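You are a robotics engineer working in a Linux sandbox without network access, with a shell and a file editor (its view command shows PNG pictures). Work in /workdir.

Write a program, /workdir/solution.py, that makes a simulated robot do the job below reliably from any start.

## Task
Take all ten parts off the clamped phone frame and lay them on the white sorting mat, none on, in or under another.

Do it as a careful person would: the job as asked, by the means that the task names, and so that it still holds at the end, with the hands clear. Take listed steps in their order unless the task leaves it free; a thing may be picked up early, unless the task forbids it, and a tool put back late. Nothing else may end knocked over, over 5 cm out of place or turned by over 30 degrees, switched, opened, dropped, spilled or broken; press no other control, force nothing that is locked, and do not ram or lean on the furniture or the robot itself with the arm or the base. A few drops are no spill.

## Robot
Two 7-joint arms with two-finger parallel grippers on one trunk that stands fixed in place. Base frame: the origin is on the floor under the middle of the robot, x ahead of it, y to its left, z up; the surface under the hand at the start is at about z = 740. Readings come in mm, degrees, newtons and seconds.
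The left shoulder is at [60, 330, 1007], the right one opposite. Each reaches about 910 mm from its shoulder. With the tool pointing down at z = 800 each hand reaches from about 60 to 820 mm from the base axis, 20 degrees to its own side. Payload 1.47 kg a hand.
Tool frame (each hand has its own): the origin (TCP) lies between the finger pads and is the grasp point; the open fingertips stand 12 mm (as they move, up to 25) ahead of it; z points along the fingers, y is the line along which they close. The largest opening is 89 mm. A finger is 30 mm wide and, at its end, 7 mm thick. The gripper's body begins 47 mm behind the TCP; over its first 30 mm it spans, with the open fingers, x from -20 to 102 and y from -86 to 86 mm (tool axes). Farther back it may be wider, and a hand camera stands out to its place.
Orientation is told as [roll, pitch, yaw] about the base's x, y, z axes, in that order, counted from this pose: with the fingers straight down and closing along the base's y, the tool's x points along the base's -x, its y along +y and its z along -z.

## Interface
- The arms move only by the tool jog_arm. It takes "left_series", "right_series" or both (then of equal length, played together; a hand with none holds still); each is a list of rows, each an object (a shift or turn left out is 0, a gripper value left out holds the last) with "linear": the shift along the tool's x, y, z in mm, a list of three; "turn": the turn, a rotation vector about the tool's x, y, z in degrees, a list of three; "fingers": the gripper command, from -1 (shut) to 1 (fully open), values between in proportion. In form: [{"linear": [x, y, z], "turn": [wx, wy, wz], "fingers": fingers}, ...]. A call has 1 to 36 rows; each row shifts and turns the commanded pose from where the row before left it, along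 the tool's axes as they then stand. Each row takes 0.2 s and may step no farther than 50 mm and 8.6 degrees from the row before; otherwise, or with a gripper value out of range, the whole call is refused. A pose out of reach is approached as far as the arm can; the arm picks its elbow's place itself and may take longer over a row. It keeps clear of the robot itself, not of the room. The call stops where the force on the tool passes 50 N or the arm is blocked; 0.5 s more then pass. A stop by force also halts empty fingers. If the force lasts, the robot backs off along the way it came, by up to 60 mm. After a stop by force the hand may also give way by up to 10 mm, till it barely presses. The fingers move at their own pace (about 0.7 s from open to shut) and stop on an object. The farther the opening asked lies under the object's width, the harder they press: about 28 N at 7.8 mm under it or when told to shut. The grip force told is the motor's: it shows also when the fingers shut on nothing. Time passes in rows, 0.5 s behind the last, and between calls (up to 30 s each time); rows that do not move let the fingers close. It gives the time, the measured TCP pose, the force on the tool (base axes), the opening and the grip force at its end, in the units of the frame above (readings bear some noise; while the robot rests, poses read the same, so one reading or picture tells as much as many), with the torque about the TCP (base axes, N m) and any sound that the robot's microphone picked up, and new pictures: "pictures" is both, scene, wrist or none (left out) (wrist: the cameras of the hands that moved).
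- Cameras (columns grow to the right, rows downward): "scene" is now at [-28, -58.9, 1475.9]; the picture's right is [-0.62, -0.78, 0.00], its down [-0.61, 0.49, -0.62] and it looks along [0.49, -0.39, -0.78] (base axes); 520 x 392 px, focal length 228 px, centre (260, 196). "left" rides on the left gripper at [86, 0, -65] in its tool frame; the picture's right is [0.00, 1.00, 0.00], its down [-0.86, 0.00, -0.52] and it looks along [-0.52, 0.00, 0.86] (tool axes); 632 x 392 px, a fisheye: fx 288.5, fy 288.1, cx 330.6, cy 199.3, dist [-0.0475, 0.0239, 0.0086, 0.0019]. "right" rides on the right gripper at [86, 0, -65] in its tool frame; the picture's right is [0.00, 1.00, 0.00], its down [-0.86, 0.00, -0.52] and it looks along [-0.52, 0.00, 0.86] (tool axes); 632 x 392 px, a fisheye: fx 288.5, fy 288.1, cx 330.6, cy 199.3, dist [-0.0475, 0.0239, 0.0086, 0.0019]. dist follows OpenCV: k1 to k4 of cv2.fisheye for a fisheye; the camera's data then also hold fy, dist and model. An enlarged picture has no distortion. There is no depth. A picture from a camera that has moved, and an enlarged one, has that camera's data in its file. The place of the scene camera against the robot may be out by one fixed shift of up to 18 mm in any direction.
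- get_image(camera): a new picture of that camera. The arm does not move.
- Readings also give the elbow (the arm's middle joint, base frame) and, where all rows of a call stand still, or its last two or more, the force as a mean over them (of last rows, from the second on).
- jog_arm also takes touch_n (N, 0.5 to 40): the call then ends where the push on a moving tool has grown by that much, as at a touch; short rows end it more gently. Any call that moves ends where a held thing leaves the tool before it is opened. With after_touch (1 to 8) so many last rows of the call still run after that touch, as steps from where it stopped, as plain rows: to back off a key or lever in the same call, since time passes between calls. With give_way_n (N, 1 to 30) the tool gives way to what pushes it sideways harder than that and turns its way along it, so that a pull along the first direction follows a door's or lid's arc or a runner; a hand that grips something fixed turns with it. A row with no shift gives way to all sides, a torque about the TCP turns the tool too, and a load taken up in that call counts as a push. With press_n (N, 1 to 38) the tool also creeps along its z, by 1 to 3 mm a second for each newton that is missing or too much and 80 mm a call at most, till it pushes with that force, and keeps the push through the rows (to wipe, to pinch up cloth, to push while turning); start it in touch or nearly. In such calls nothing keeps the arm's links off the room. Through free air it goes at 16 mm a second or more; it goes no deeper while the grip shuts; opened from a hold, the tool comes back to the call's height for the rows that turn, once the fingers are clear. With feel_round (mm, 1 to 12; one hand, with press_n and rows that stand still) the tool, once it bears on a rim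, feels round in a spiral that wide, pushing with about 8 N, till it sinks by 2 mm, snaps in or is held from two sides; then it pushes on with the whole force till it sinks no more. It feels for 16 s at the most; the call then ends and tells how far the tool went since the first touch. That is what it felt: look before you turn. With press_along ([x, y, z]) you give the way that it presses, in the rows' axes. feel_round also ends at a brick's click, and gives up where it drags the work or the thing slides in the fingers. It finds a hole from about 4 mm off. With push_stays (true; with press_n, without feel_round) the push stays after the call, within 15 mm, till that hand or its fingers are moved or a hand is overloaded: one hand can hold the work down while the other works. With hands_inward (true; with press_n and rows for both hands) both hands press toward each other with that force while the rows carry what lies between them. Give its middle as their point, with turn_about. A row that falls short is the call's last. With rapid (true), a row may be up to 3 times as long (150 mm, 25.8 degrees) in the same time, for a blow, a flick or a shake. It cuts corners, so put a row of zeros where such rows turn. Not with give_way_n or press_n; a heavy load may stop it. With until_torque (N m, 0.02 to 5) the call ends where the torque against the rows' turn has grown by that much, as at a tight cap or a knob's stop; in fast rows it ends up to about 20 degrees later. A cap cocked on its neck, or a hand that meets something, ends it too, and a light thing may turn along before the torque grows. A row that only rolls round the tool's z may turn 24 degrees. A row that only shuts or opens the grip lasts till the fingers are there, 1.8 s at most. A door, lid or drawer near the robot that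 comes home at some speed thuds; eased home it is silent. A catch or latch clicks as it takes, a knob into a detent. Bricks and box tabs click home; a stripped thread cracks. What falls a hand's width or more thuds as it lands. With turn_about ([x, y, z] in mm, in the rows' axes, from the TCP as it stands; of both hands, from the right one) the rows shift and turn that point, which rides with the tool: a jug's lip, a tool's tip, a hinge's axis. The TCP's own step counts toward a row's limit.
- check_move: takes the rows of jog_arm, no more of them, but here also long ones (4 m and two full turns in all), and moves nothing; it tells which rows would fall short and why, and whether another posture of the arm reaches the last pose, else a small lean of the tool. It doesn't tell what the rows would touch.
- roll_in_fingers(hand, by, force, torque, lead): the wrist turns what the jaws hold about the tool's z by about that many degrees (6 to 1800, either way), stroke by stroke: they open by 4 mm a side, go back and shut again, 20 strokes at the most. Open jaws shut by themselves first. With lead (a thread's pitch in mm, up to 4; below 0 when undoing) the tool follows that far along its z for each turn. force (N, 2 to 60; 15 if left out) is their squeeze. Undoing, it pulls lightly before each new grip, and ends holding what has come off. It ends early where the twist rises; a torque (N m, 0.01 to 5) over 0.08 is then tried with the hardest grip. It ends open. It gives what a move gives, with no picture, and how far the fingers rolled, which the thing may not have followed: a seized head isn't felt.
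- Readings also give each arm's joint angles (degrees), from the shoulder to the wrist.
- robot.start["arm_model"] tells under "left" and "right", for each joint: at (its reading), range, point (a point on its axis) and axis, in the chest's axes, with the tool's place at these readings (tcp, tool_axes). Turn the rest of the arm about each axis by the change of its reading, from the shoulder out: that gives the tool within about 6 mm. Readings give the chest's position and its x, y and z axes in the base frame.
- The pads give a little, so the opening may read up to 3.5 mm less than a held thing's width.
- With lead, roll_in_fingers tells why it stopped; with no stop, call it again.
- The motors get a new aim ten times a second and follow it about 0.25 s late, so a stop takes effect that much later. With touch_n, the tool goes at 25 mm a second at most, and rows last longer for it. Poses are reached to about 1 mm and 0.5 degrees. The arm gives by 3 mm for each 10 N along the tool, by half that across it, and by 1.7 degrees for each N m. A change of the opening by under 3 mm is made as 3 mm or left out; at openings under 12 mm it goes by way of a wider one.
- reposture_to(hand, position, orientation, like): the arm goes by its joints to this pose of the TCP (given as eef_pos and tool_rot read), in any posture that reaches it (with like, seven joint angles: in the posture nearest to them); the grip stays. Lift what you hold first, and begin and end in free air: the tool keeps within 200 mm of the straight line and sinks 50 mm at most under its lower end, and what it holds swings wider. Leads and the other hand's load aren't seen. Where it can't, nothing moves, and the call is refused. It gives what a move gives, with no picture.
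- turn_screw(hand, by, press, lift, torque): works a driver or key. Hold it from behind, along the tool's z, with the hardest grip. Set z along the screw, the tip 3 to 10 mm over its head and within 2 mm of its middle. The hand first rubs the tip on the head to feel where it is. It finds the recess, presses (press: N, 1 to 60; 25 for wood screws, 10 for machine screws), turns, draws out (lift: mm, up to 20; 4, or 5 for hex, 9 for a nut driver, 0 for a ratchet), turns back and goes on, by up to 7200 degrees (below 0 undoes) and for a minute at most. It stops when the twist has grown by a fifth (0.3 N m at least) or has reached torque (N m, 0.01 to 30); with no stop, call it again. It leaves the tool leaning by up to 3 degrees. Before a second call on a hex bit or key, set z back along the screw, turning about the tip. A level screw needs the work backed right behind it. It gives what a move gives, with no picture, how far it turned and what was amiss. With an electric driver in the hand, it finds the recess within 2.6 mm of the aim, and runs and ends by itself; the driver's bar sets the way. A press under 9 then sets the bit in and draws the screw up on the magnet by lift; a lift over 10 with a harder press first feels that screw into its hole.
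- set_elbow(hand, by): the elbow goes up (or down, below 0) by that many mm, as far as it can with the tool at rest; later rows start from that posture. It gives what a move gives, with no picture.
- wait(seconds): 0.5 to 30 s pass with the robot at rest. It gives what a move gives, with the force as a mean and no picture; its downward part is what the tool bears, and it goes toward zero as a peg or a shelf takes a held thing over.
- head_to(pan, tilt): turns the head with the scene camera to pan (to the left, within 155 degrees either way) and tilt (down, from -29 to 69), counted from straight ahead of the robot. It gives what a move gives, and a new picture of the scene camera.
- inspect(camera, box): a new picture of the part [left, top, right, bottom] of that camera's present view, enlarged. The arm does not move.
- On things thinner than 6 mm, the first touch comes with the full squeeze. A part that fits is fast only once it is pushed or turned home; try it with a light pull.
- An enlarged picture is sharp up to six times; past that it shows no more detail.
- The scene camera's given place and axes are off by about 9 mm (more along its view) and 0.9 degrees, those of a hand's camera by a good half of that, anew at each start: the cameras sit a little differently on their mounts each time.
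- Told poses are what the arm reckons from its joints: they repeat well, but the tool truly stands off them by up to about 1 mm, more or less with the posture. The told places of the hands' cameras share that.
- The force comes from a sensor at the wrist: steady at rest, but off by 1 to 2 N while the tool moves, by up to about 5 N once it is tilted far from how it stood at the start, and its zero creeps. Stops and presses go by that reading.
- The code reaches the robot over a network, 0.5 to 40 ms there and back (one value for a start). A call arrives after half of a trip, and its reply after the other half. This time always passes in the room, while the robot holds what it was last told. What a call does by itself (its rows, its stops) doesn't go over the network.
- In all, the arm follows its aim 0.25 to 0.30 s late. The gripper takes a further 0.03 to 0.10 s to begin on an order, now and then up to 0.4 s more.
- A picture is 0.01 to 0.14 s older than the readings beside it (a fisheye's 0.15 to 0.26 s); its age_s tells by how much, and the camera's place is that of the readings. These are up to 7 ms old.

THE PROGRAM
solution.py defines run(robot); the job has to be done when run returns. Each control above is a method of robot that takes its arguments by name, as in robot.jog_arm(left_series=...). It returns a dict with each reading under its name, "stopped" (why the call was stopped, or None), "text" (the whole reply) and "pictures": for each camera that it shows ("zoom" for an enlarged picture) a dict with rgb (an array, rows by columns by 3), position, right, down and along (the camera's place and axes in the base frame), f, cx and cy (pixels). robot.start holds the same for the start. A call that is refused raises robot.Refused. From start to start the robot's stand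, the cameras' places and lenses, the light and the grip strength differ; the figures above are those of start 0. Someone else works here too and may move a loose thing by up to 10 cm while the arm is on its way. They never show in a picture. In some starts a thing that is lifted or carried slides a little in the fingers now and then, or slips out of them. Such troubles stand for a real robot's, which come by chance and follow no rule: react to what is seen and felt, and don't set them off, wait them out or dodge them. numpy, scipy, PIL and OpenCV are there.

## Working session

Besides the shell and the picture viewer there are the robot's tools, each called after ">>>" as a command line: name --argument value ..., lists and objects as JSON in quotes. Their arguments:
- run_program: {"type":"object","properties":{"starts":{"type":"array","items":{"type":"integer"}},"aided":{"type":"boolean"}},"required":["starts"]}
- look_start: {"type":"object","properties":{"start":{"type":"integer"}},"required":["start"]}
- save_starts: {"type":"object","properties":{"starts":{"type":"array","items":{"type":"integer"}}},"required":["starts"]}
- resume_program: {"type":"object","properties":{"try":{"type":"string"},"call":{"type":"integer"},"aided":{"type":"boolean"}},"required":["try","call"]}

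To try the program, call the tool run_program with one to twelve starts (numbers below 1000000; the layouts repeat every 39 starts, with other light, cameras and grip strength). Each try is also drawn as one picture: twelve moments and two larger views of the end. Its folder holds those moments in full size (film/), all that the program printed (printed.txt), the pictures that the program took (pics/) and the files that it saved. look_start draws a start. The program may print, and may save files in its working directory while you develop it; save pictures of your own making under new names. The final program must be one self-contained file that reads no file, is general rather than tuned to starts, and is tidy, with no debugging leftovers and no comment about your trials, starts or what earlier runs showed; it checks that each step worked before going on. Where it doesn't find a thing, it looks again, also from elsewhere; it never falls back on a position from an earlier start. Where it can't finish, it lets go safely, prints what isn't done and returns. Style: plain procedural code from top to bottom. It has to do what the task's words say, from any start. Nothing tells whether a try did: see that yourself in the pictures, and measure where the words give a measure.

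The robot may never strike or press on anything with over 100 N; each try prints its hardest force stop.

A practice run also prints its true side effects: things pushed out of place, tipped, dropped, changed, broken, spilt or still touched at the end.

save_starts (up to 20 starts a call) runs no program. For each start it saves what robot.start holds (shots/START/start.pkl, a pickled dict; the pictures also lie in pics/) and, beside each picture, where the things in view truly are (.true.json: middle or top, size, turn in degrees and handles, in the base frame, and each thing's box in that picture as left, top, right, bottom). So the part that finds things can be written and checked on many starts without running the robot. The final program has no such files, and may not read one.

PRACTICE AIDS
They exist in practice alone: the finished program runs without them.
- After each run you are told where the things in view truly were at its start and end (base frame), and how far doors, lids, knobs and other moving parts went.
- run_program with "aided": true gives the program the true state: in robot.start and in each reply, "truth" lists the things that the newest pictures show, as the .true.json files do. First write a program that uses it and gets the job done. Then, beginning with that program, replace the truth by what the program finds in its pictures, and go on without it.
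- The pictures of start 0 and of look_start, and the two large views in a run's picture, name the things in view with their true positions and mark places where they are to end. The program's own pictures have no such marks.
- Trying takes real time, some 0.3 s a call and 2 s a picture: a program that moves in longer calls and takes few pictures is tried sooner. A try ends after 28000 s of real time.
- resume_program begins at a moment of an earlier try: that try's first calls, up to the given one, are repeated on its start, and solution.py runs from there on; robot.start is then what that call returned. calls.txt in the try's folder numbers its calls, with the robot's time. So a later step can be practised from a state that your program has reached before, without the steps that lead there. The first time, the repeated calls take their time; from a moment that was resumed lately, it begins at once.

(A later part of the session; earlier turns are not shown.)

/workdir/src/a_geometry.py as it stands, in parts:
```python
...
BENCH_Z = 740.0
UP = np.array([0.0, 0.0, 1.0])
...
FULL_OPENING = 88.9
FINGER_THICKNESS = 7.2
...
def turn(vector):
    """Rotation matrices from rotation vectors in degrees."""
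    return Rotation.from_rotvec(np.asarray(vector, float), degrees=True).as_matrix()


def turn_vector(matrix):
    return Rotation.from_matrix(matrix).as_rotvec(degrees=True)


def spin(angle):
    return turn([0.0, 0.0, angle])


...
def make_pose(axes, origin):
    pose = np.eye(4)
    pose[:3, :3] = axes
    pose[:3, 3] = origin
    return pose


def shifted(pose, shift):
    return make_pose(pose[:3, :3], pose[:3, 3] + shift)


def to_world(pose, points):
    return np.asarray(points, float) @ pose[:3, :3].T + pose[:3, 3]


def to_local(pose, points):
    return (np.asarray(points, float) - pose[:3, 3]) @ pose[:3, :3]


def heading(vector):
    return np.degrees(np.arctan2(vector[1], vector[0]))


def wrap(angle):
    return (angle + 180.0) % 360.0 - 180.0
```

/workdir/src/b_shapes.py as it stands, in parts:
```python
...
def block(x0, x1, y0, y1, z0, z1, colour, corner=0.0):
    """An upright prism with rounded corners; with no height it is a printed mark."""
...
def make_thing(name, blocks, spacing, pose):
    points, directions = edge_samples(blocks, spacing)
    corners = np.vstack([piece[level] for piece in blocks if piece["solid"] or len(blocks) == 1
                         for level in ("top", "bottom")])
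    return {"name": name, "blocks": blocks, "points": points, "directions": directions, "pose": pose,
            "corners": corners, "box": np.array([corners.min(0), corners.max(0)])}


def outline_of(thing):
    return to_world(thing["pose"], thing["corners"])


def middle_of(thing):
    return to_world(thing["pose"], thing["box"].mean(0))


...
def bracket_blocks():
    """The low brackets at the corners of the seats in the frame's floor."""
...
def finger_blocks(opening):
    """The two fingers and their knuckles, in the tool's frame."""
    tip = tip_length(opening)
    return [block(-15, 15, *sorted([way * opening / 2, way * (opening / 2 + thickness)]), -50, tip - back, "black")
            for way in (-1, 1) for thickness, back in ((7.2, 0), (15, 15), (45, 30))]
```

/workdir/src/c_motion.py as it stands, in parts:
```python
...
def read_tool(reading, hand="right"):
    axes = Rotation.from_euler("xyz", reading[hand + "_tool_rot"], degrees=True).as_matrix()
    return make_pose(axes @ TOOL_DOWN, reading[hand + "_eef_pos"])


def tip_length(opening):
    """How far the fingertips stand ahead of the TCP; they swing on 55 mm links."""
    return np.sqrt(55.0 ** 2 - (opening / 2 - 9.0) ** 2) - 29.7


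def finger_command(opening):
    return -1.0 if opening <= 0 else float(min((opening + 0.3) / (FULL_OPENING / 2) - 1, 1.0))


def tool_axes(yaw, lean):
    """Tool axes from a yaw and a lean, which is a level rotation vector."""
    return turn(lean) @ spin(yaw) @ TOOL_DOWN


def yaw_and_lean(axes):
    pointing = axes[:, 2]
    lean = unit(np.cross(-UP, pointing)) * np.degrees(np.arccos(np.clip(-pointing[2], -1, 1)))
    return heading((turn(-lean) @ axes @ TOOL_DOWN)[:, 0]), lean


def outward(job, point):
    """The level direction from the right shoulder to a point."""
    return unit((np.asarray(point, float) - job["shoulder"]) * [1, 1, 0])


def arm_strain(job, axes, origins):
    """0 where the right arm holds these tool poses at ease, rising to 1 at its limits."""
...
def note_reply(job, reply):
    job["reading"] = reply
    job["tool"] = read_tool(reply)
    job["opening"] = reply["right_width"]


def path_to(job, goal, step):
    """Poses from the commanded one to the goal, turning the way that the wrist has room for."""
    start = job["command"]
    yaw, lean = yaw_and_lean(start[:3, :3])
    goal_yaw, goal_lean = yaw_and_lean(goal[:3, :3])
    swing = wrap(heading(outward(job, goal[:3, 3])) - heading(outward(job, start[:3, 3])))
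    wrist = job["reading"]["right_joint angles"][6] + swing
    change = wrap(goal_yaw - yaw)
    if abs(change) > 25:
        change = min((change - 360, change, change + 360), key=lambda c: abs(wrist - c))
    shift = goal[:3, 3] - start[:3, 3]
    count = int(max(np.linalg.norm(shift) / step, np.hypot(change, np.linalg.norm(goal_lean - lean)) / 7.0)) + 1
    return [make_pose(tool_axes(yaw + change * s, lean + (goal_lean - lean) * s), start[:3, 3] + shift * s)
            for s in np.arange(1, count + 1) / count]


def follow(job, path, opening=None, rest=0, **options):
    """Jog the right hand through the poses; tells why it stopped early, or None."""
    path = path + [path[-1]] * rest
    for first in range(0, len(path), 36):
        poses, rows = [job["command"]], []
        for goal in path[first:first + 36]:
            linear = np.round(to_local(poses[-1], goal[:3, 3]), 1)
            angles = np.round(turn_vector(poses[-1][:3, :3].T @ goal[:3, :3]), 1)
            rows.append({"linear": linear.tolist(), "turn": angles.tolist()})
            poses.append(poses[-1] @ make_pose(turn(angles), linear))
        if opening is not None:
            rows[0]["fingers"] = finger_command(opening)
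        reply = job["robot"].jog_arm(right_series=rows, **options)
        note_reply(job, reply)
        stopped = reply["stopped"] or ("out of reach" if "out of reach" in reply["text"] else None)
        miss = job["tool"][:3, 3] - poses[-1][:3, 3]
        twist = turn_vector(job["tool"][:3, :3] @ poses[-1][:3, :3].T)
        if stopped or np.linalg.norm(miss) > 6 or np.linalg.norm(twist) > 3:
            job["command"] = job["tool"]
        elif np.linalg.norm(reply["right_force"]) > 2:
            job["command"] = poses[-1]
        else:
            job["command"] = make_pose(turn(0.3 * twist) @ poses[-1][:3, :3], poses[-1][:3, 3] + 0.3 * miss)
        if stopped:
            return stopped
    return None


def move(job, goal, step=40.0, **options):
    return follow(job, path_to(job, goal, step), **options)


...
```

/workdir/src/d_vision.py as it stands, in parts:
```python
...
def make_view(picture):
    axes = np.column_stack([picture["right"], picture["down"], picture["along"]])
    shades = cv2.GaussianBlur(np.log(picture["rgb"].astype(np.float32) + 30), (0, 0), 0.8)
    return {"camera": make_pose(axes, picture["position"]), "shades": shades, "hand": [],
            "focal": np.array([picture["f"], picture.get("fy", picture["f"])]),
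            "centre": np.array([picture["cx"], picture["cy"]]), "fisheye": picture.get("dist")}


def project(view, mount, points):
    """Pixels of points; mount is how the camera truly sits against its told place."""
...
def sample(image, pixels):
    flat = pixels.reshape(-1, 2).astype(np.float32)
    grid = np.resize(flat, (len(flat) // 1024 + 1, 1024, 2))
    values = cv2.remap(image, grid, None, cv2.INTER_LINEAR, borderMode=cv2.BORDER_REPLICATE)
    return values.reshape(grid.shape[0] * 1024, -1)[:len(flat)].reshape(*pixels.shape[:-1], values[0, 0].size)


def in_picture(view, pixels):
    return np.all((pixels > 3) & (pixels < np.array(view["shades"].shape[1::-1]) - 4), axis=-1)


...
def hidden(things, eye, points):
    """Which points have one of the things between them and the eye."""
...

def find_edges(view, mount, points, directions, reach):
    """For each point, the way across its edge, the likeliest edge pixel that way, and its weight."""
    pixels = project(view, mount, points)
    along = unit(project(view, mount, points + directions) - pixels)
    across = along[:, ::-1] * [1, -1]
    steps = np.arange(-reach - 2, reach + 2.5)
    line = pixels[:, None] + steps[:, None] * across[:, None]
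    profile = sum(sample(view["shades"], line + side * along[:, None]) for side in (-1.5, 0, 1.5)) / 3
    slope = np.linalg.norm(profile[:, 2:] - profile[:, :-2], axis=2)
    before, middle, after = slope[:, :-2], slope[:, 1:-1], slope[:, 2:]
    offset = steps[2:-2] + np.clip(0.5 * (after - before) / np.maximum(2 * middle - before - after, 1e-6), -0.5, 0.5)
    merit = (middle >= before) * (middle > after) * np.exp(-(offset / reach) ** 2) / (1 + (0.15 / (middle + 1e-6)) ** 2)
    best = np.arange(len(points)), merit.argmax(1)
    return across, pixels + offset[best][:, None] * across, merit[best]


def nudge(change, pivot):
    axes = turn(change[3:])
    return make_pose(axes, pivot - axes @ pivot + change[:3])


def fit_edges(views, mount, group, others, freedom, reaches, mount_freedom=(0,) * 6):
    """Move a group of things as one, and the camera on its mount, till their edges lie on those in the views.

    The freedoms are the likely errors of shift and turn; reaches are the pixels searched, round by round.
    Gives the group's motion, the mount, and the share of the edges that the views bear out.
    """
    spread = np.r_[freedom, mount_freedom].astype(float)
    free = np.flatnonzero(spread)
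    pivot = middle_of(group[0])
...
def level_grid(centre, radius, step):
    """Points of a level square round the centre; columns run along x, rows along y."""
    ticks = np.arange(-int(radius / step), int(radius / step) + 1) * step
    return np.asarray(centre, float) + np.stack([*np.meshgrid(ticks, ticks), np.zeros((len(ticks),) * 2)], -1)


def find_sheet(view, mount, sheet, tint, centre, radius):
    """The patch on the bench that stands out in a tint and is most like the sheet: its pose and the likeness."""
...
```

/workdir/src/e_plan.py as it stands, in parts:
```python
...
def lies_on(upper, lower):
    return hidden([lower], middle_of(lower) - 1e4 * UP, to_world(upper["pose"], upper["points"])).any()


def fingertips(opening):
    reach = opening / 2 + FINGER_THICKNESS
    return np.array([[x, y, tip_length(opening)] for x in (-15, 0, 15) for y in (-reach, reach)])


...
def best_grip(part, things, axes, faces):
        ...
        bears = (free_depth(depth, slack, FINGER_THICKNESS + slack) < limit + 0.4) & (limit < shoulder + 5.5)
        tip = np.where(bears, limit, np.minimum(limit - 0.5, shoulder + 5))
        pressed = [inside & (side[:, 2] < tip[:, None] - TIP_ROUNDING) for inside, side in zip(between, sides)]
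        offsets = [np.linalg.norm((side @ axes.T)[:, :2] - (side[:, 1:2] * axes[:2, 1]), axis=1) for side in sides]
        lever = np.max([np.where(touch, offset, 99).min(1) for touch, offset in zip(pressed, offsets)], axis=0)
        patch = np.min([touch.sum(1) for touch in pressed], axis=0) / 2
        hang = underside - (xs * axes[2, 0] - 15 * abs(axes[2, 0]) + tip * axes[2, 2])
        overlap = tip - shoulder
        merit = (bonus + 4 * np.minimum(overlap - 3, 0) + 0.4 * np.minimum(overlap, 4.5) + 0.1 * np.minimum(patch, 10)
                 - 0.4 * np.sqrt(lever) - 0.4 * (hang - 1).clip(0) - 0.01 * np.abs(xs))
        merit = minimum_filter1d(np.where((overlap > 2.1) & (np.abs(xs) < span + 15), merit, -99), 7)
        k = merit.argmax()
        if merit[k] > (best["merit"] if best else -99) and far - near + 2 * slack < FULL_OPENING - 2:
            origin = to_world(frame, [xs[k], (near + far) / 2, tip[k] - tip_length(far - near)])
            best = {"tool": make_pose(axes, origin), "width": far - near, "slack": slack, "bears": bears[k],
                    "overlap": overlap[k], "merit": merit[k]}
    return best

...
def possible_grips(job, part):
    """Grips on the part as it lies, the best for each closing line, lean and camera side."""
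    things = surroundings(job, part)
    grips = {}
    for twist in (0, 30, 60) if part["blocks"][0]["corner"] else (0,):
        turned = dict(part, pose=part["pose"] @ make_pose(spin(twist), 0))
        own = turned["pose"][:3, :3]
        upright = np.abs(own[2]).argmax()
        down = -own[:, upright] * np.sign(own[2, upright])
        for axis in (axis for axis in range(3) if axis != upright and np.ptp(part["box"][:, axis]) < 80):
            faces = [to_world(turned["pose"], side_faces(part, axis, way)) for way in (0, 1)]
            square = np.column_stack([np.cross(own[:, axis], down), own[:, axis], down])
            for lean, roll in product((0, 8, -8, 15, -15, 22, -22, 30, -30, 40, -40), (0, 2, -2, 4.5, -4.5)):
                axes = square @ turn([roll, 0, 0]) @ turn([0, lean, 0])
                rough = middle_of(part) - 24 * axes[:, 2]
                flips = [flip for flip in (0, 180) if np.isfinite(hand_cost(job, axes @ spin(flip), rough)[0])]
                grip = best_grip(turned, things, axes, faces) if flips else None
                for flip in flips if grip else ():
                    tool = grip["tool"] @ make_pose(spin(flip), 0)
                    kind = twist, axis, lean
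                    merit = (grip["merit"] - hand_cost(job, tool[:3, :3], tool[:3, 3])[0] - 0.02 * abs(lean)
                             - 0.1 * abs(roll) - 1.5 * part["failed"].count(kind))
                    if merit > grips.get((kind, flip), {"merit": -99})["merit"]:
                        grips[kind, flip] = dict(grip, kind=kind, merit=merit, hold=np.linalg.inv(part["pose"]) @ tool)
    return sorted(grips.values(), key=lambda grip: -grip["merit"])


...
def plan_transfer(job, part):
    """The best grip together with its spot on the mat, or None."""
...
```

```bash
cd /workdir && python - <<'E'
s=open('src/e_plan.py').read()
s=s.replace('''        merit = (bonus + 4 * np.minimum(overlap - 3, 0) + 0.4 * np.minimum(overlap, 4.5) + 0.1 * np.minimum(patch, 10)
                 - 0.4 * np.sqrt(lever) - 0.4 * (hang - 1).clip(0) - 0.01 * np.abs(xs))''',
'''        merit = (bonus + np.interp(overlap, [2.1, 2.5, 3, 4.5], [-5, -1, 1, 1.8]) + 0.1 * np.minimum(patch, 10)
                 - 0.4 * np.sqrt((lever - np.min(offsets[0])).clip(0)) - 0.4 * (hang - 1).clip(0) - 0.01 * np.abs(xs))''')
s=s.replace("(0, 2, -2, 4.5, -4.5)","(0, 2.5, -2.5, 4.5, -4.5)")
open('src/e_plan.py','w').write(s)

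s=open('src/c_motion.py').read()
a=s.index('def path_to'); b=s.index('def follow')
s=s[:a]+'''def path_to(job, goal, step, level=False):
    """Poses from the commanded one to the goal, turning the way that the wrist has room for.

    With level, the lean turns along with the hand, so that what it holds stays level.
    """
    start = job["command"]
    yaw, lean = yaw_and_lean(start[:3, :3])
    goal_yaw, goal_lean = yaw_and_lean(goal[:3, :3])
    swing = wrap(heading(outward(job, goal[:3, 3])) - heading(outward(job, start[:3, 3])))
    wrist = job["reading"]["right_joint angles"][6] + swing
    change = wrap(goal_yaw - yaw)
    if abs(change) > 25:
        change = min((change - 360, change, change + 360), key=lambda way: abs(wrist - way))
    shift, tilt = goal[:3, 3] - start[:3, 3], spin(-change * level) @ goal_lean - lean
    count = int(max(np.linalg.norm(shift) / step, np.hypot(change, np.linalg.norm(tilt)) / 7.0)) + 1
    return [make_pose(tool_axes(yaw + change * s, spin(change * level * s) @ (lean + tilt * s)), start[:3, 3] + shift * s)
            for s in np.arange(1, count + 1) / count]


'''+s[b:]
a=s.index('def move(')
s=s[:a]+'''def move(job, goal, step=40.0, level=False, **options):
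    return follow(job, path_to(job, goal, step, level), **options)


def set_opening(job, opening):
    note_reply(job, job["robot"].jog_arm(right_series=[{"fingers": finger_command(opening)}]))


def backed(tool, distance):
    return shifted(tool, -distance * tool[:3, 2])


def above_things(job, tool):
    """The pose drawn back along the fingers till it clears everything on the bench."""
    return backed(tool, max(job["bench"]["pose"][2, 3] + 80 - tool[2, 3], 0) / -tool[2, 2])


def travel(job, goal, opening):
    """Take the empty hand to the goal through free air, and let it come to rest."""
    clear = above_things(job, job["command"])
    if clear[2, 3] > job["command"][2, 3] + 3:
        move(job, clear, 12)
    return move(job, goal, opening=opening, rest=2)


def settle(job, goal, tolerance):
    """Go to the goal, and take out what the readings show of a sideways miss."""
    stopped = move(job, goal, 10, touch_n=6)
    for _ in range(4):
        miss = to_local(job["tool"], goal[:3, 3])
        if stopped or abs(miss[1]) < tolerance and abs(miss[0]) < 0.8:
            break
        stopped = move(job, shifted(job["command"], 0.8 * job["tool"][:3, :3] @ miss))
    return stopped


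def swing_left_arm_aside(job):
    """Turn the left arm about its shoulder, out of the right arm's way."""
    tool = read_tool(job["reading"], "left")
    shoulder = job["shoulder"] * [1, -1, 1]
    angle = 25 - heading(tool[:3, 3] - shoulder)
    if angle > 1:
        count = int(angle / 4) + 1
        stride = np.linalg.inv(tool) @ nudge([0, 0, 0, 0, 0, angle / count], shoulder) @ tool
        row = {"linear": stride[:3, 3].tolist(), "turn": turn_vector(stride[:3, :3]).tolist()}
        job["robot"].jog_arm(left_series=[row] * count)
'''
open('src/c_motion.py','w').write(s)

s=open('src/d_vision.py').read()
n=s[s.index('def nudge'):s.index('def fit_edges')]
s=s.replace(n,'')
open('src/d_vision.py','w').write(s)
s=open('src/a_geometry.py').read()
s=s.replace('def to_world',n.replace('def nudge(change, pivot):\n','def nudge(change, pivot):\n    """The motion that turns about the pivot by change[3:] and shifts by change[:3]."""\n')+'def to_world')
open('src/a_geometry.py','w').write(s)
E
cat >> src/d_vision.py <<'E'


def edge_field(views, mount, grid):
    """How strongly, and which way, edges run on a level plane, as far as the views agree."""
    total = np.zeros((*grid.shape[:2], 2), np.float32)
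    for view in views:
        pixels = project(view, mount, grid)
        down, right = np.gradient(sample(view["shades"], pixels), axis=(0, 1))
        xx, yy, xy = (np.sum(product, axis=2) for product in (right * right, down * down, right * down))
        total += np.dstack([xx - yy, 2 * xy]) * (in_picture(view, pixels) / (xx + yy + 0.06 ** 2))[..., None]
    return cv2.GaussianBlur(total / len(views), (0, 0), 0.8)


def search_frame(views, mount, group, radius):
    """Likely motions of the group on the bench, from where its upper edges match those in the views."""
    step, pivot = 1.5, group[0]["pose"][:3, 3]
    points = np.vstack([to_world(thing["pose"], thing["points"]) for thing in group])
    directions = np.vstack([thing["directions"] @ thing["pose"][:3, :3].T for thing in group])
    upper = (points[:, 2] > pivot[2] + 22) & (np.abs(directions[:, 2]) < 0.5) & ~hidden(group, pivot + 1e4 * UP, points)
    size = int(100 / step)
    grid = level_grid(pivot + 25 * UP, radius + 100, step)
    field = edge_field(views, mount, grid)
    found = []
    for yaw in range(0, 360, 3):
        columns, rows = ((points[upper] - pivot) @ spin(yaw).T / step + size).round().astype(int).T[:2]
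        doubled = 2 * np.radians(heading(directions[upper].T) + yaw + 90)
        template = np.zeros((2 * size + 1, 2 * size + 1, 2), np.float32)
        template[rows, columns] = np.c_[np.cos(doubled), np.sin(doubled)]
        _, score, _, (column, row) = cv2.minMaxLoc(cv2.matchTemplate(field, template, cv2.TM_CCORR))
        found.append((score, yaw, *(grid[row + size, column + size] - pivot)[:2]))
    return [nudge([x, y, 0, 0, 0, yaw], pivot) for _, yaw, x, y in sorted(found)[-6:]]
E
cat > src/f_survey.py <<'E'


# ---------------------------------------------------------------- looking round

ON_BENCH = np.array([1, 1, 0, 0, 0, 0.5])
BLUE_TINT, WHITE_TINT = [-1, 0, 1], [1, 1, 1]


def fingers_now(job):
    return make_thing("fingers", finger_blocks(job["opening"]), 50, job["tool"])


def look(job, point, radius):
    """An enlarged picture, from the right hand, of what lies within the radius of a point."""
    lens = dict(job["lens"], camera=job["tool"] @ job["camera_on_tool"])
    pixels = project(lens, job["mount"], point + radius * spin(0)[0] @ turn(np.outer(range(0, 360, 30), UP)))
    low = pixels.min(0).clip([110, 0], [480, 320])
    high = pixels.max(0).clip(low + 70, [550, 390])
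    picture = job["robot"].inspect(camera="right", box=[int(edge) for edge in (*low, *high)])["pictures"]["zoom"]
    return dict(make_view(picture), hand=[fingers_now(job)])


def look_widely(job):
    return dict(make_view(job["robot"].get_image(camera="right")["pictures"]["right"]), hand=[fingers_now(job)])


def hover_over(job, point, height, yaw):
    """Aim the open hand at a point from a height, turned by yaw from outward, and leaning no more than it must."""
    out = outward(job, point)
    poses = [above_things(job, backed(make_pose(tool_axes(heading(out) + yaw, lean * np.cross(out, UP)), point), height))
             for lean in (0, 8, -8, 16, -16, 24, 32, 40)]
    travel(job, min(poses, key=lambda pose: max(arm_strain(job, pose[:3, :3], pose[:3, 3])[0], 0.4)), FULL_OPENING)


def frame_group(job):
    return [job["frame"], *(part for part in job["parts"] if part["place"] == "seat")]


def moved(things, motion):
    return [dict(thing, pose=motion @ thing["pose"]) for thing in things]


def shift_frame(job, motion):
    for thing in (*frame_group(job), job["brackets"]):
        thing["pose"] = motion @ thing["pose"]


def find_board(job):
    """Spot the blue work board with the head camera, turning the head if need be."""
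    picture = job["robot"].start["pictures"]["scene"]
    for pan, tilt in ((-35, 50), (5, 45), (45, 45), (-70, 45), (0, 65)):
        pose, likeness = find_sheet(make_view(picture), np.eye(4), job["board"], BLUE_TINT, [400, 0, BENCH_Z], 700)
        if likeness > 0.45:
            job["board"]["pose"] = pose
            return True
        picture = job["robot"].head_to(pan=pan, tilt=tilt)["pictures"]["scene"]
    return False


def find_frame(job):
    """Search for the clamped frame round where it was last thought to be, from several sides if need be."""
    for yaw, height in ((180, 170), (100, 190), (260, 190), (180, 240)):
        centre = job["frame"]["pose"][:3, 3] + 25 * UP
        hover_over(job, centre, height, yaw)
        views = [look(job, centre, 200)]
        fits = []
        for guess in search_frame(views, job["mount"], frame_group(job), 130):
            motion, _, support = fit_edges(views, job["mount"], moved(frame_group(job), guess), [],
                                           [5, 5, 5 * (not job["calibrated"]), 0, 0, 3], (6, 4, 3, 2))
            motion[2, 3] = 0
            fits.append((support - 1e-4 * abs(heading((motion @ guess)[:, 0])), motion @ guess))
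        support, motion = max(fits, key=lambda fit: fit[0])
        if support > 0.3:
            shift_frame(job, motion)
            return True
    return False


def find_mat(job):
    """Find the white mat, and where the board now lies, from high over the bench."""
    centre = job["frame"]["pose"][:3, 3]
    targets = [centre + spin(angle) @ outward(job, centre) * reach for angle, reach in ((0, 0), (-90, 200), (90, 200))]
    for attempt in range(5):
        hover_over(job, targets[0], 230, 180)
        view = look_widely(job)
        for name, tint in (("board", BLUE_TINT), ("mat", WHITE_TINT)):
            pose, likeness = find_sheet(view, job["mount"], job[name], tint, centre, 600)
            if likeness > 0.8:
                options = [dict(job[name], pose=pose @ make_pose(spin(angle), 0)) for angle in (0, 90)]
                fits = [fit_edges([view], job["mount"], [sheet], [job["frame"]], 8 * ON_BENCH, (6, 4, 3, 2))
                        for sheet in options]
                best = np.argmax([fit[2] for fit in fits])
                job[name]["pose"] = fits[best][0] @ options[best]["pose"]
        if likeness > 0.8:
            return True
        targets = [pose[:3, 3], *targets[1:]] if likeness > 0.4 and attempt == 0 else [*targets[1:], targets[0]]
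    return False


def feel_height(job):
    """Touch the clamp's plate beside the frame; gives how much higher it is than thought."""
    frame = job["frame"]["pose"]
    way = np.sign(outward(job, frame[:3, 3]) @ frame[:3, 1])
    spot = to_world(frame, [-58, -way * 47, 16])
    across = heading(way * frame[:3, 1])
    options = [make_pose(tool_axes(across + 90, lean * np.cross(way * frame[:3, 1], UP)), spot) for lean in (0, 5, 10, 15)]
    return options


def calibrate(job):
    """Work out how the hand camera sits, from pictures of the frame from four sides and of the fingers."""
    views = []
    for yaw, along in ((90, -45), (150, 45), (210, -45), (270, 45)):
        hover_over(job, to_world(job["frame"]["pose"], [along, 0, 25]), 100, yaw)
        views.append(look(job, to_world(job["frame"]["pose"], [0, 0, 20]), 120))
    for reaches in ((24, 18, 12, 8), (6, 4, 3, 2, 2)):
        motion, job["mount"], support = fit_edges(views, job["mount"], frame_group(job), [], 10 * ON_BENCH, reaches,
                                                  [6, 6, 6, 0.8, 0.8, 0.8])
        shift_frame(job, motion)
    job["calibrated"] = support > 0.3
    return job["calibrated"]


def centre_camera_on_fingers(job):
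    """Take out the camera's last sideways error, which the two fingers show best."""
    set_opening(job, 25)
    follow(job, [job["command"]], rest=1)
    tip, half = tip_length(job["opening"]), job["opening"] / 2
    blocks = [block(-width, width, *sorted(way * (half + np.array(span))), tip - 15, tip - back, "black")
              for way in (-1, 1) for width, span, back in ((15, (0, 2), 2.5), (15.5, (2, FINGER_THICKNESS), 1.5))]
    view = dict(look(job, to_world(job["tool"], [0, 0, tip]), 35), hand=[])
    fingers = make_thing("fingers", blocks, 1, job["tool"])
    _, mount, support = fit_edges([view], job["mount"], [fingers], [], np.zeros(6), (10, 6, 4, 3), [1, 0.5, 0, 0, 0, 0])
    if support > 0.1:
        job["mount"] = shifted(job["mount"], [mount[0, 3] - job["mount"][0, 3], 0, 0])
E
cat > src/h_work.py <<'E'


# ---------------------------------------------------------------- moving one part

def holding(job, grip):
    return abs(job["opening"] - grip["width"] + 1) < 3


def aim_at(job, part, grip):
    """Hover before the part and correct its place from a picture; tells whether it lies as expected."""
    travel(job, above_things(job, backed(part["pose"] @ grip["hold"], 30)), grip["width"] + 2 * grip["slack"])
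    view = look(job, middle_of(part), 70)
    if part["place"] == "seat":
        motion, _, support = fit_edges([view], job["mount"], frame_group(job), [], 2 * ON_BENCH, (10, 6, 4, 3, 2))
        if support < 0.2:
            return False
        shift_frame(job, motion)
    return True


def take_hold(job, part, grip):
    """Lower the fingers round the part and shut them; tells whether they hold it."""
    tool = part["pose"] @ grip["hold"]
    if settle(job, backed(tool, grip["overlap"] + 3), 0.15 + 0.1 * grip["slack"]):
        return False
    extension = tip_length(grip["width"]) - tip_length(job["opening"])
    for _ in range(3):
        short = to_local(job["tool"], tool[:3, 3])[2] + extension * grip["bears"]
        touched = move(job, backed(job["command"], -short - 1.5 * grip["bears"]), 1.0, touch_n=1.5)
        short = to_local(job["tool"], tool[:3, 3])[2] + extension * grip["bears"]
        if short < (0.8 if touched else 0.4):
            break
    if short > grip["overlap"] - 1:
        return False
    set_opening(job, 0)
    return holding(job, grip)


def carry(job, part, grip):
    """Lift the held part, bring it over its spot and set it down; gives False if it got away."""
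    goal = grip["spot"] @ grip["hold"]
    height = job["bench"]["pose"][2, 3] + 40 + 0.05 * np.ptp(part["box"], axis=0).max()
    start = job["command"]
    if move(job, shifted(start, 8 * UP), 2) or not holding(job, grip):
        return False
    lifted = shifted(start, max(height - outline_of(part)[:, 2].min(), 12) * UP)
    over = shifted(goal, (height - job["bench"]["pose"][2, 3]) * UP)
    for pose, step in ((lifted, 8), (over, 16), (shifted(goal, 14 * UP), 8)):
        move(job, pose, step, level=True)
        if not holding(job, grip):
            return False
    if not move(job, shifted(goal, 3 * UP), 2.5, touch_n=2.5):
        move(job, shifted(goal, -3 * UP), 1.2, touch_n=2)
    return holding(job, grip)


def transfer(job, part, grip):
    if not aim_at(job, part, grip):
        find_frame(job)
        return
    if not take_hold(job, part, grip):
        part["failed"].append(grip["kind"])
        set_opening(job, grip["width"] + 2 * grip["slack"])
        return
    grip["hold"] = np.linalg.inv(part["pose"]) @ job["tool"]
    done = carry(job, part, grip)
    part["pose"] = job["tool"] @ np.linalg.inv(grip["hold"])
    part["place"] = "mat" if done else "lost"
    set_opening(job, max(grip["width"] + 7, 14))


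def next_transfer(job):
    """The next part to move, with its grip: the first one that is easy to take, or else the easiest."""
    present = [part for part in job["parts"] if part["place"] != "lost"]
    plans = []
    for part in present:
        if part["place"] != "mat" and len(part["failed"]) < 8 and not any(
                lies_on(other, part) for other in present if other is not part):
            grip = plan_transfer(job, part)
            if grip:
                plans.append((part, grip))
                if grip["merit"] > 2:
                    break
    return max(plans, key=lambda plan: plan[1]["merit"], default=None)


def start_job(robot):
    lens = make_view(robot.start["pictures"]["right"])
    job = {"robot": robot, "lens": lens, "mount": np.eye(4), "calibrated": False,
           "shoulder": np.add(robot.start["chest position"], robot.start["arm_model"]["right"]["point"][0])}
    note_reply(job, robot.start)
    job["command"] = job["tool"]
    job["camera_on_tool"] = np.linalg.inv(job["tool"]) @ lens["camera"]
    level = make_pose(np.eye(3), BENCH_Z * UP)
    for name, blocks, spacing in (("bench", BENCH, 500), ("board", BOARD, 5), ("mat", MAT, 5), ("frame", FRAME, 2.5),
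                                  ("brackets", bracket_blocks(), 5)):
        job[name] = make_thing(name, blocks, spacing, level)
    job["parts"] = [dict(make_thing(name, blocks, 1.5, shifted(level, seat)), place="seat", failed=[])
                    for name, (seat, blocks) in PARTS.items()]
    return job


def run(robot):
    job = start_job(robot)
    swing_left_arm_aside(job)
    if not find_board(job):
        print("Nothing done: the work board was not found.")
        return
    shift_frame(job, job["board"]["pose"] @ np.linalg.inv(job["frame"]["pose"]))
    if not (find_frame(job) and calibrate(job) and find_mat(job)):
        print("Nothing done: the frame or the mat was not found.")
        return
    centre_camera_on_fingers(job)
    for _ in range(40):
        plan = next_transfer(job)
        if plan is None:
            break
        transfer(job, *plan)
    hover_over(job, job["frame"]["pose"][:3, 3], 200, 180)
    print([part["name"] for part in job["parts"] if part["place"] != "mat"])
E
cat > dev/tail.py <<'E'


# ---- dev logging (not part of the final program)
import time as _time, pickle as _pickle, traceback as _tb
np.set_printoptions(precision=2, suppress=True, linewidth=200)
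_L = {'f': None, 't0': _time.time(), 'views': [], 'job': None, 'ev': []}
def _log(*a):
    if _L['f'] is None: _L['f'] = open('log.txt', 'w')
    print('%5.0f' % (_time.time() - _L['t0']), *a, file=_L['f'], flush=True)
def _snapshot(job):
    return {k: ([dict(p, failed=list(p['failed'])) for p in v] if k == 'parts' else dict(v) if k in ('frame', 'board', 'mat', 'bench', 'brackets') else v)
            for k, v in job.items() if k not in ('robot', 'reading', 'lens')}
def _wrap(name, after):
    if name not in globals(): return
    f = globals()[name]
    def g(*a, **k):
        r = f(*a, **k); after(r, *a, **k); return r
    globals()[name] = g
def _loc(job, p): return to_local(job['frame']['pose'], p)
def _follow(r, job, path, **k):
    R = job['reading']; tips = to_world(job['tool'], fingertips(job['opening']))
    _log('   jog t%.0f n%d' % (R['t'], len(path)), k, 'tcp', _loc(job, job['tool'][:3, 3]), 'miss', to_local(job['tool'], path[-1][:3, 3]), 'low %.1f w%.1f' % (_loc(job, tips)[:, 2].min(), job['opening']), 'F', R['right_force'], 'q', np.round(R['right_joint angles']).astype(int), r or '')
_wrap('follow', _follow)
_wrap('set_opening', lambda r, job, w: _log('   open', round(w, 1), '->', job['opening'], 'F', job['reading']['right_force'], 'tcp', _loc(job, job['tool'][:3, 3])))
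def _fit(r, views, mount, group, *a):
    c = middle_of(group[0])
    if not _L.get('quiet'): _log('   fit', group[0]['name'], len(group), 'd', to_world(r[0], c) - c, turn_vector(r[0][:3, :3]), 'mount', r[1][:3, 3], turn_vector(r[1][:3, :3]), 's%.2f' % r[2])
_wrap('fit_edges', _fit)
_wrap('find_sheet', lambda r, v, m, sheet, *a: _log('   sheet', sheet['name'], None if r[0] is None else r[0][:3, 3], round(r[1], 2)))
def _view(r, job, *a):
    _L['views'].append({'view': {k: v for k, v in r.items() if isinstance(v, (list, type(None))) or np.size(v) < 100}, 'rgb': cv2.imencode('.png', np.round(np.exp(r['shades']) - 30).clip(0, 255).astype('u1'))[1], 'job': _snapshot(job)})
    _log('   view', len(_L['views']) - 1)
_wrap('look', _view); _wrap('look_widely', _view)
def _plan(r, job):
    if r:
        p, g = r; tool = p['pose'] @ g['hold']
        _log('PLAN', p['name'], p['place'], 'm%.1f ov%.1f slack%.1f bears%d w%.1f' % (g['merit'], g['overlap'], g['slack'], g['bears'], g['width']), g['kind'], 'y', job['frame']['pose'][:3, :3].T @ tool[:3, 1], 'tcp', _loc(job, tool[:3, 3]), 'spot', _loc(job, g['spot'][:3, 3]))
_wrap('next_transfer', _plan)
for _n in ('aim_at', 'take_hold', 'carry', 'locate'):
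    def _res(r, job, part, *a, _n=_n, **k):
        _log(' ', _n, part['name'], r)
        if not r or _n == 'locate': _L['ev'].append('%s:%s%s' % (_n, part['name'][:5], '' if not r else '+'))
    _wrap(_n, _res)
_run = run
def run(robot):
    _L.update(f=None, t0=_time.time(), views=[], ev=[])
    try: _run(robot)
    except Exception:
        _log(_tb.format_exc()); raise
    finally:
        _pickle.dump(_L['views'], open('views.pkl', 'wb'))
        print(' '.join(_L['ev']), '%.0fs' % (_time.time() - _L['t0']))
E
cat > dev/build.sh <<'E'
#!/bin/sh
# dev build: sh dev/build.sh [extra tail]; final build: sh dev/build.sh final
cd /workdir
if [ "$1" = final ]; then cat src/*.py > solution.py; else cat src/*.py dev/tail.py $1 > solution.py; fi
python -m py_compile solution.py && wc -l solution.py
E
sh dev/build.sh
```

```text
989 solution.py
```

>>> run_program --starts '[0]'

```text
start 0: the program ran to its end; ended at 327 s after 157 calls; force stops 0; side effects: none; picture: runs/019_start0/film.png
truly, at the start (base frame, mm): white sorting mat top [414.0, -550.0, 740.0], turned 90.0 degrees; blue charging board middle [436.0, -188.0, 764.0], turned -90.0 degrees; vibration motor middle [402.0, -188.0, 764.0], turned -90.0 degrees; green main board middle [429.0, -286.0, 764.0], turned -90.0 degrees; earpiece middle [429.0, -317.0, 764.0], turned -90.0 degrees; small camera module middle [408.0, -317.0, 765.0], turned -90.0 degrees; large camera module middle [451.0, -317.0, 765.0], turned -90.0 degrees; black pouch battery middle [429.0, -233.0, 764.0], turned -90.0 degrees; orange ribbon connector middle [422.0, -239.0, 768.0], turned -90.0 degrees; loudspeaker module middle [445.0, -188.0, 768.0], turned -90.0 degrees; antenna cover middle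 [446.0, -286.0, 768.0], turned -90.0 degrees; clamped phone frame middle [429.0, -250.0, 755.0], turned -90.0 degrees; blue work board middle [424.0, -250.0, 743.0], turned -90.0 degrees
truly, at the end (base frame, mm): white sorting mat top [414.0, -550.0, 740.0], turned 90.0 degrees; blue charging board middle [408.0, -516.0, 741.0], turned 0.0 degrees; vibration motor middle [407.0, -614.0, 742.0], turned -90.0 degrees; green main board middle [344.0, -574.0, 741.0], turned -90.0 degrees; earpiece middle [511.0, -527.0, 742.0], turned 90.0 degrees; small camera module middle [320.0, -526.0, 743.0], turned -90.0 degrees; large camera module middle [408.0, -574.0, 744.0], turned -180.0 degrees; black pouch battery middle [488.0, -590.0, 743.0], turned 90.0 degrees; orange ribbon connector middle [463.0, -654.0, 742.0], turned -180.0 degrees; loudspeaker module middle [320.0, -646.0, 742.0], turned 180.0 degrees; antenna cover middle [366.0, -638.0, 742.0], turned 90.0 degrees; clamped phone frame middle [428.0, -250.0, 755.0], turned -90.0 degrees; blue work board middle [424.0, -250.0, 743.0], turned -90.0 degrees
[]
 398s
```

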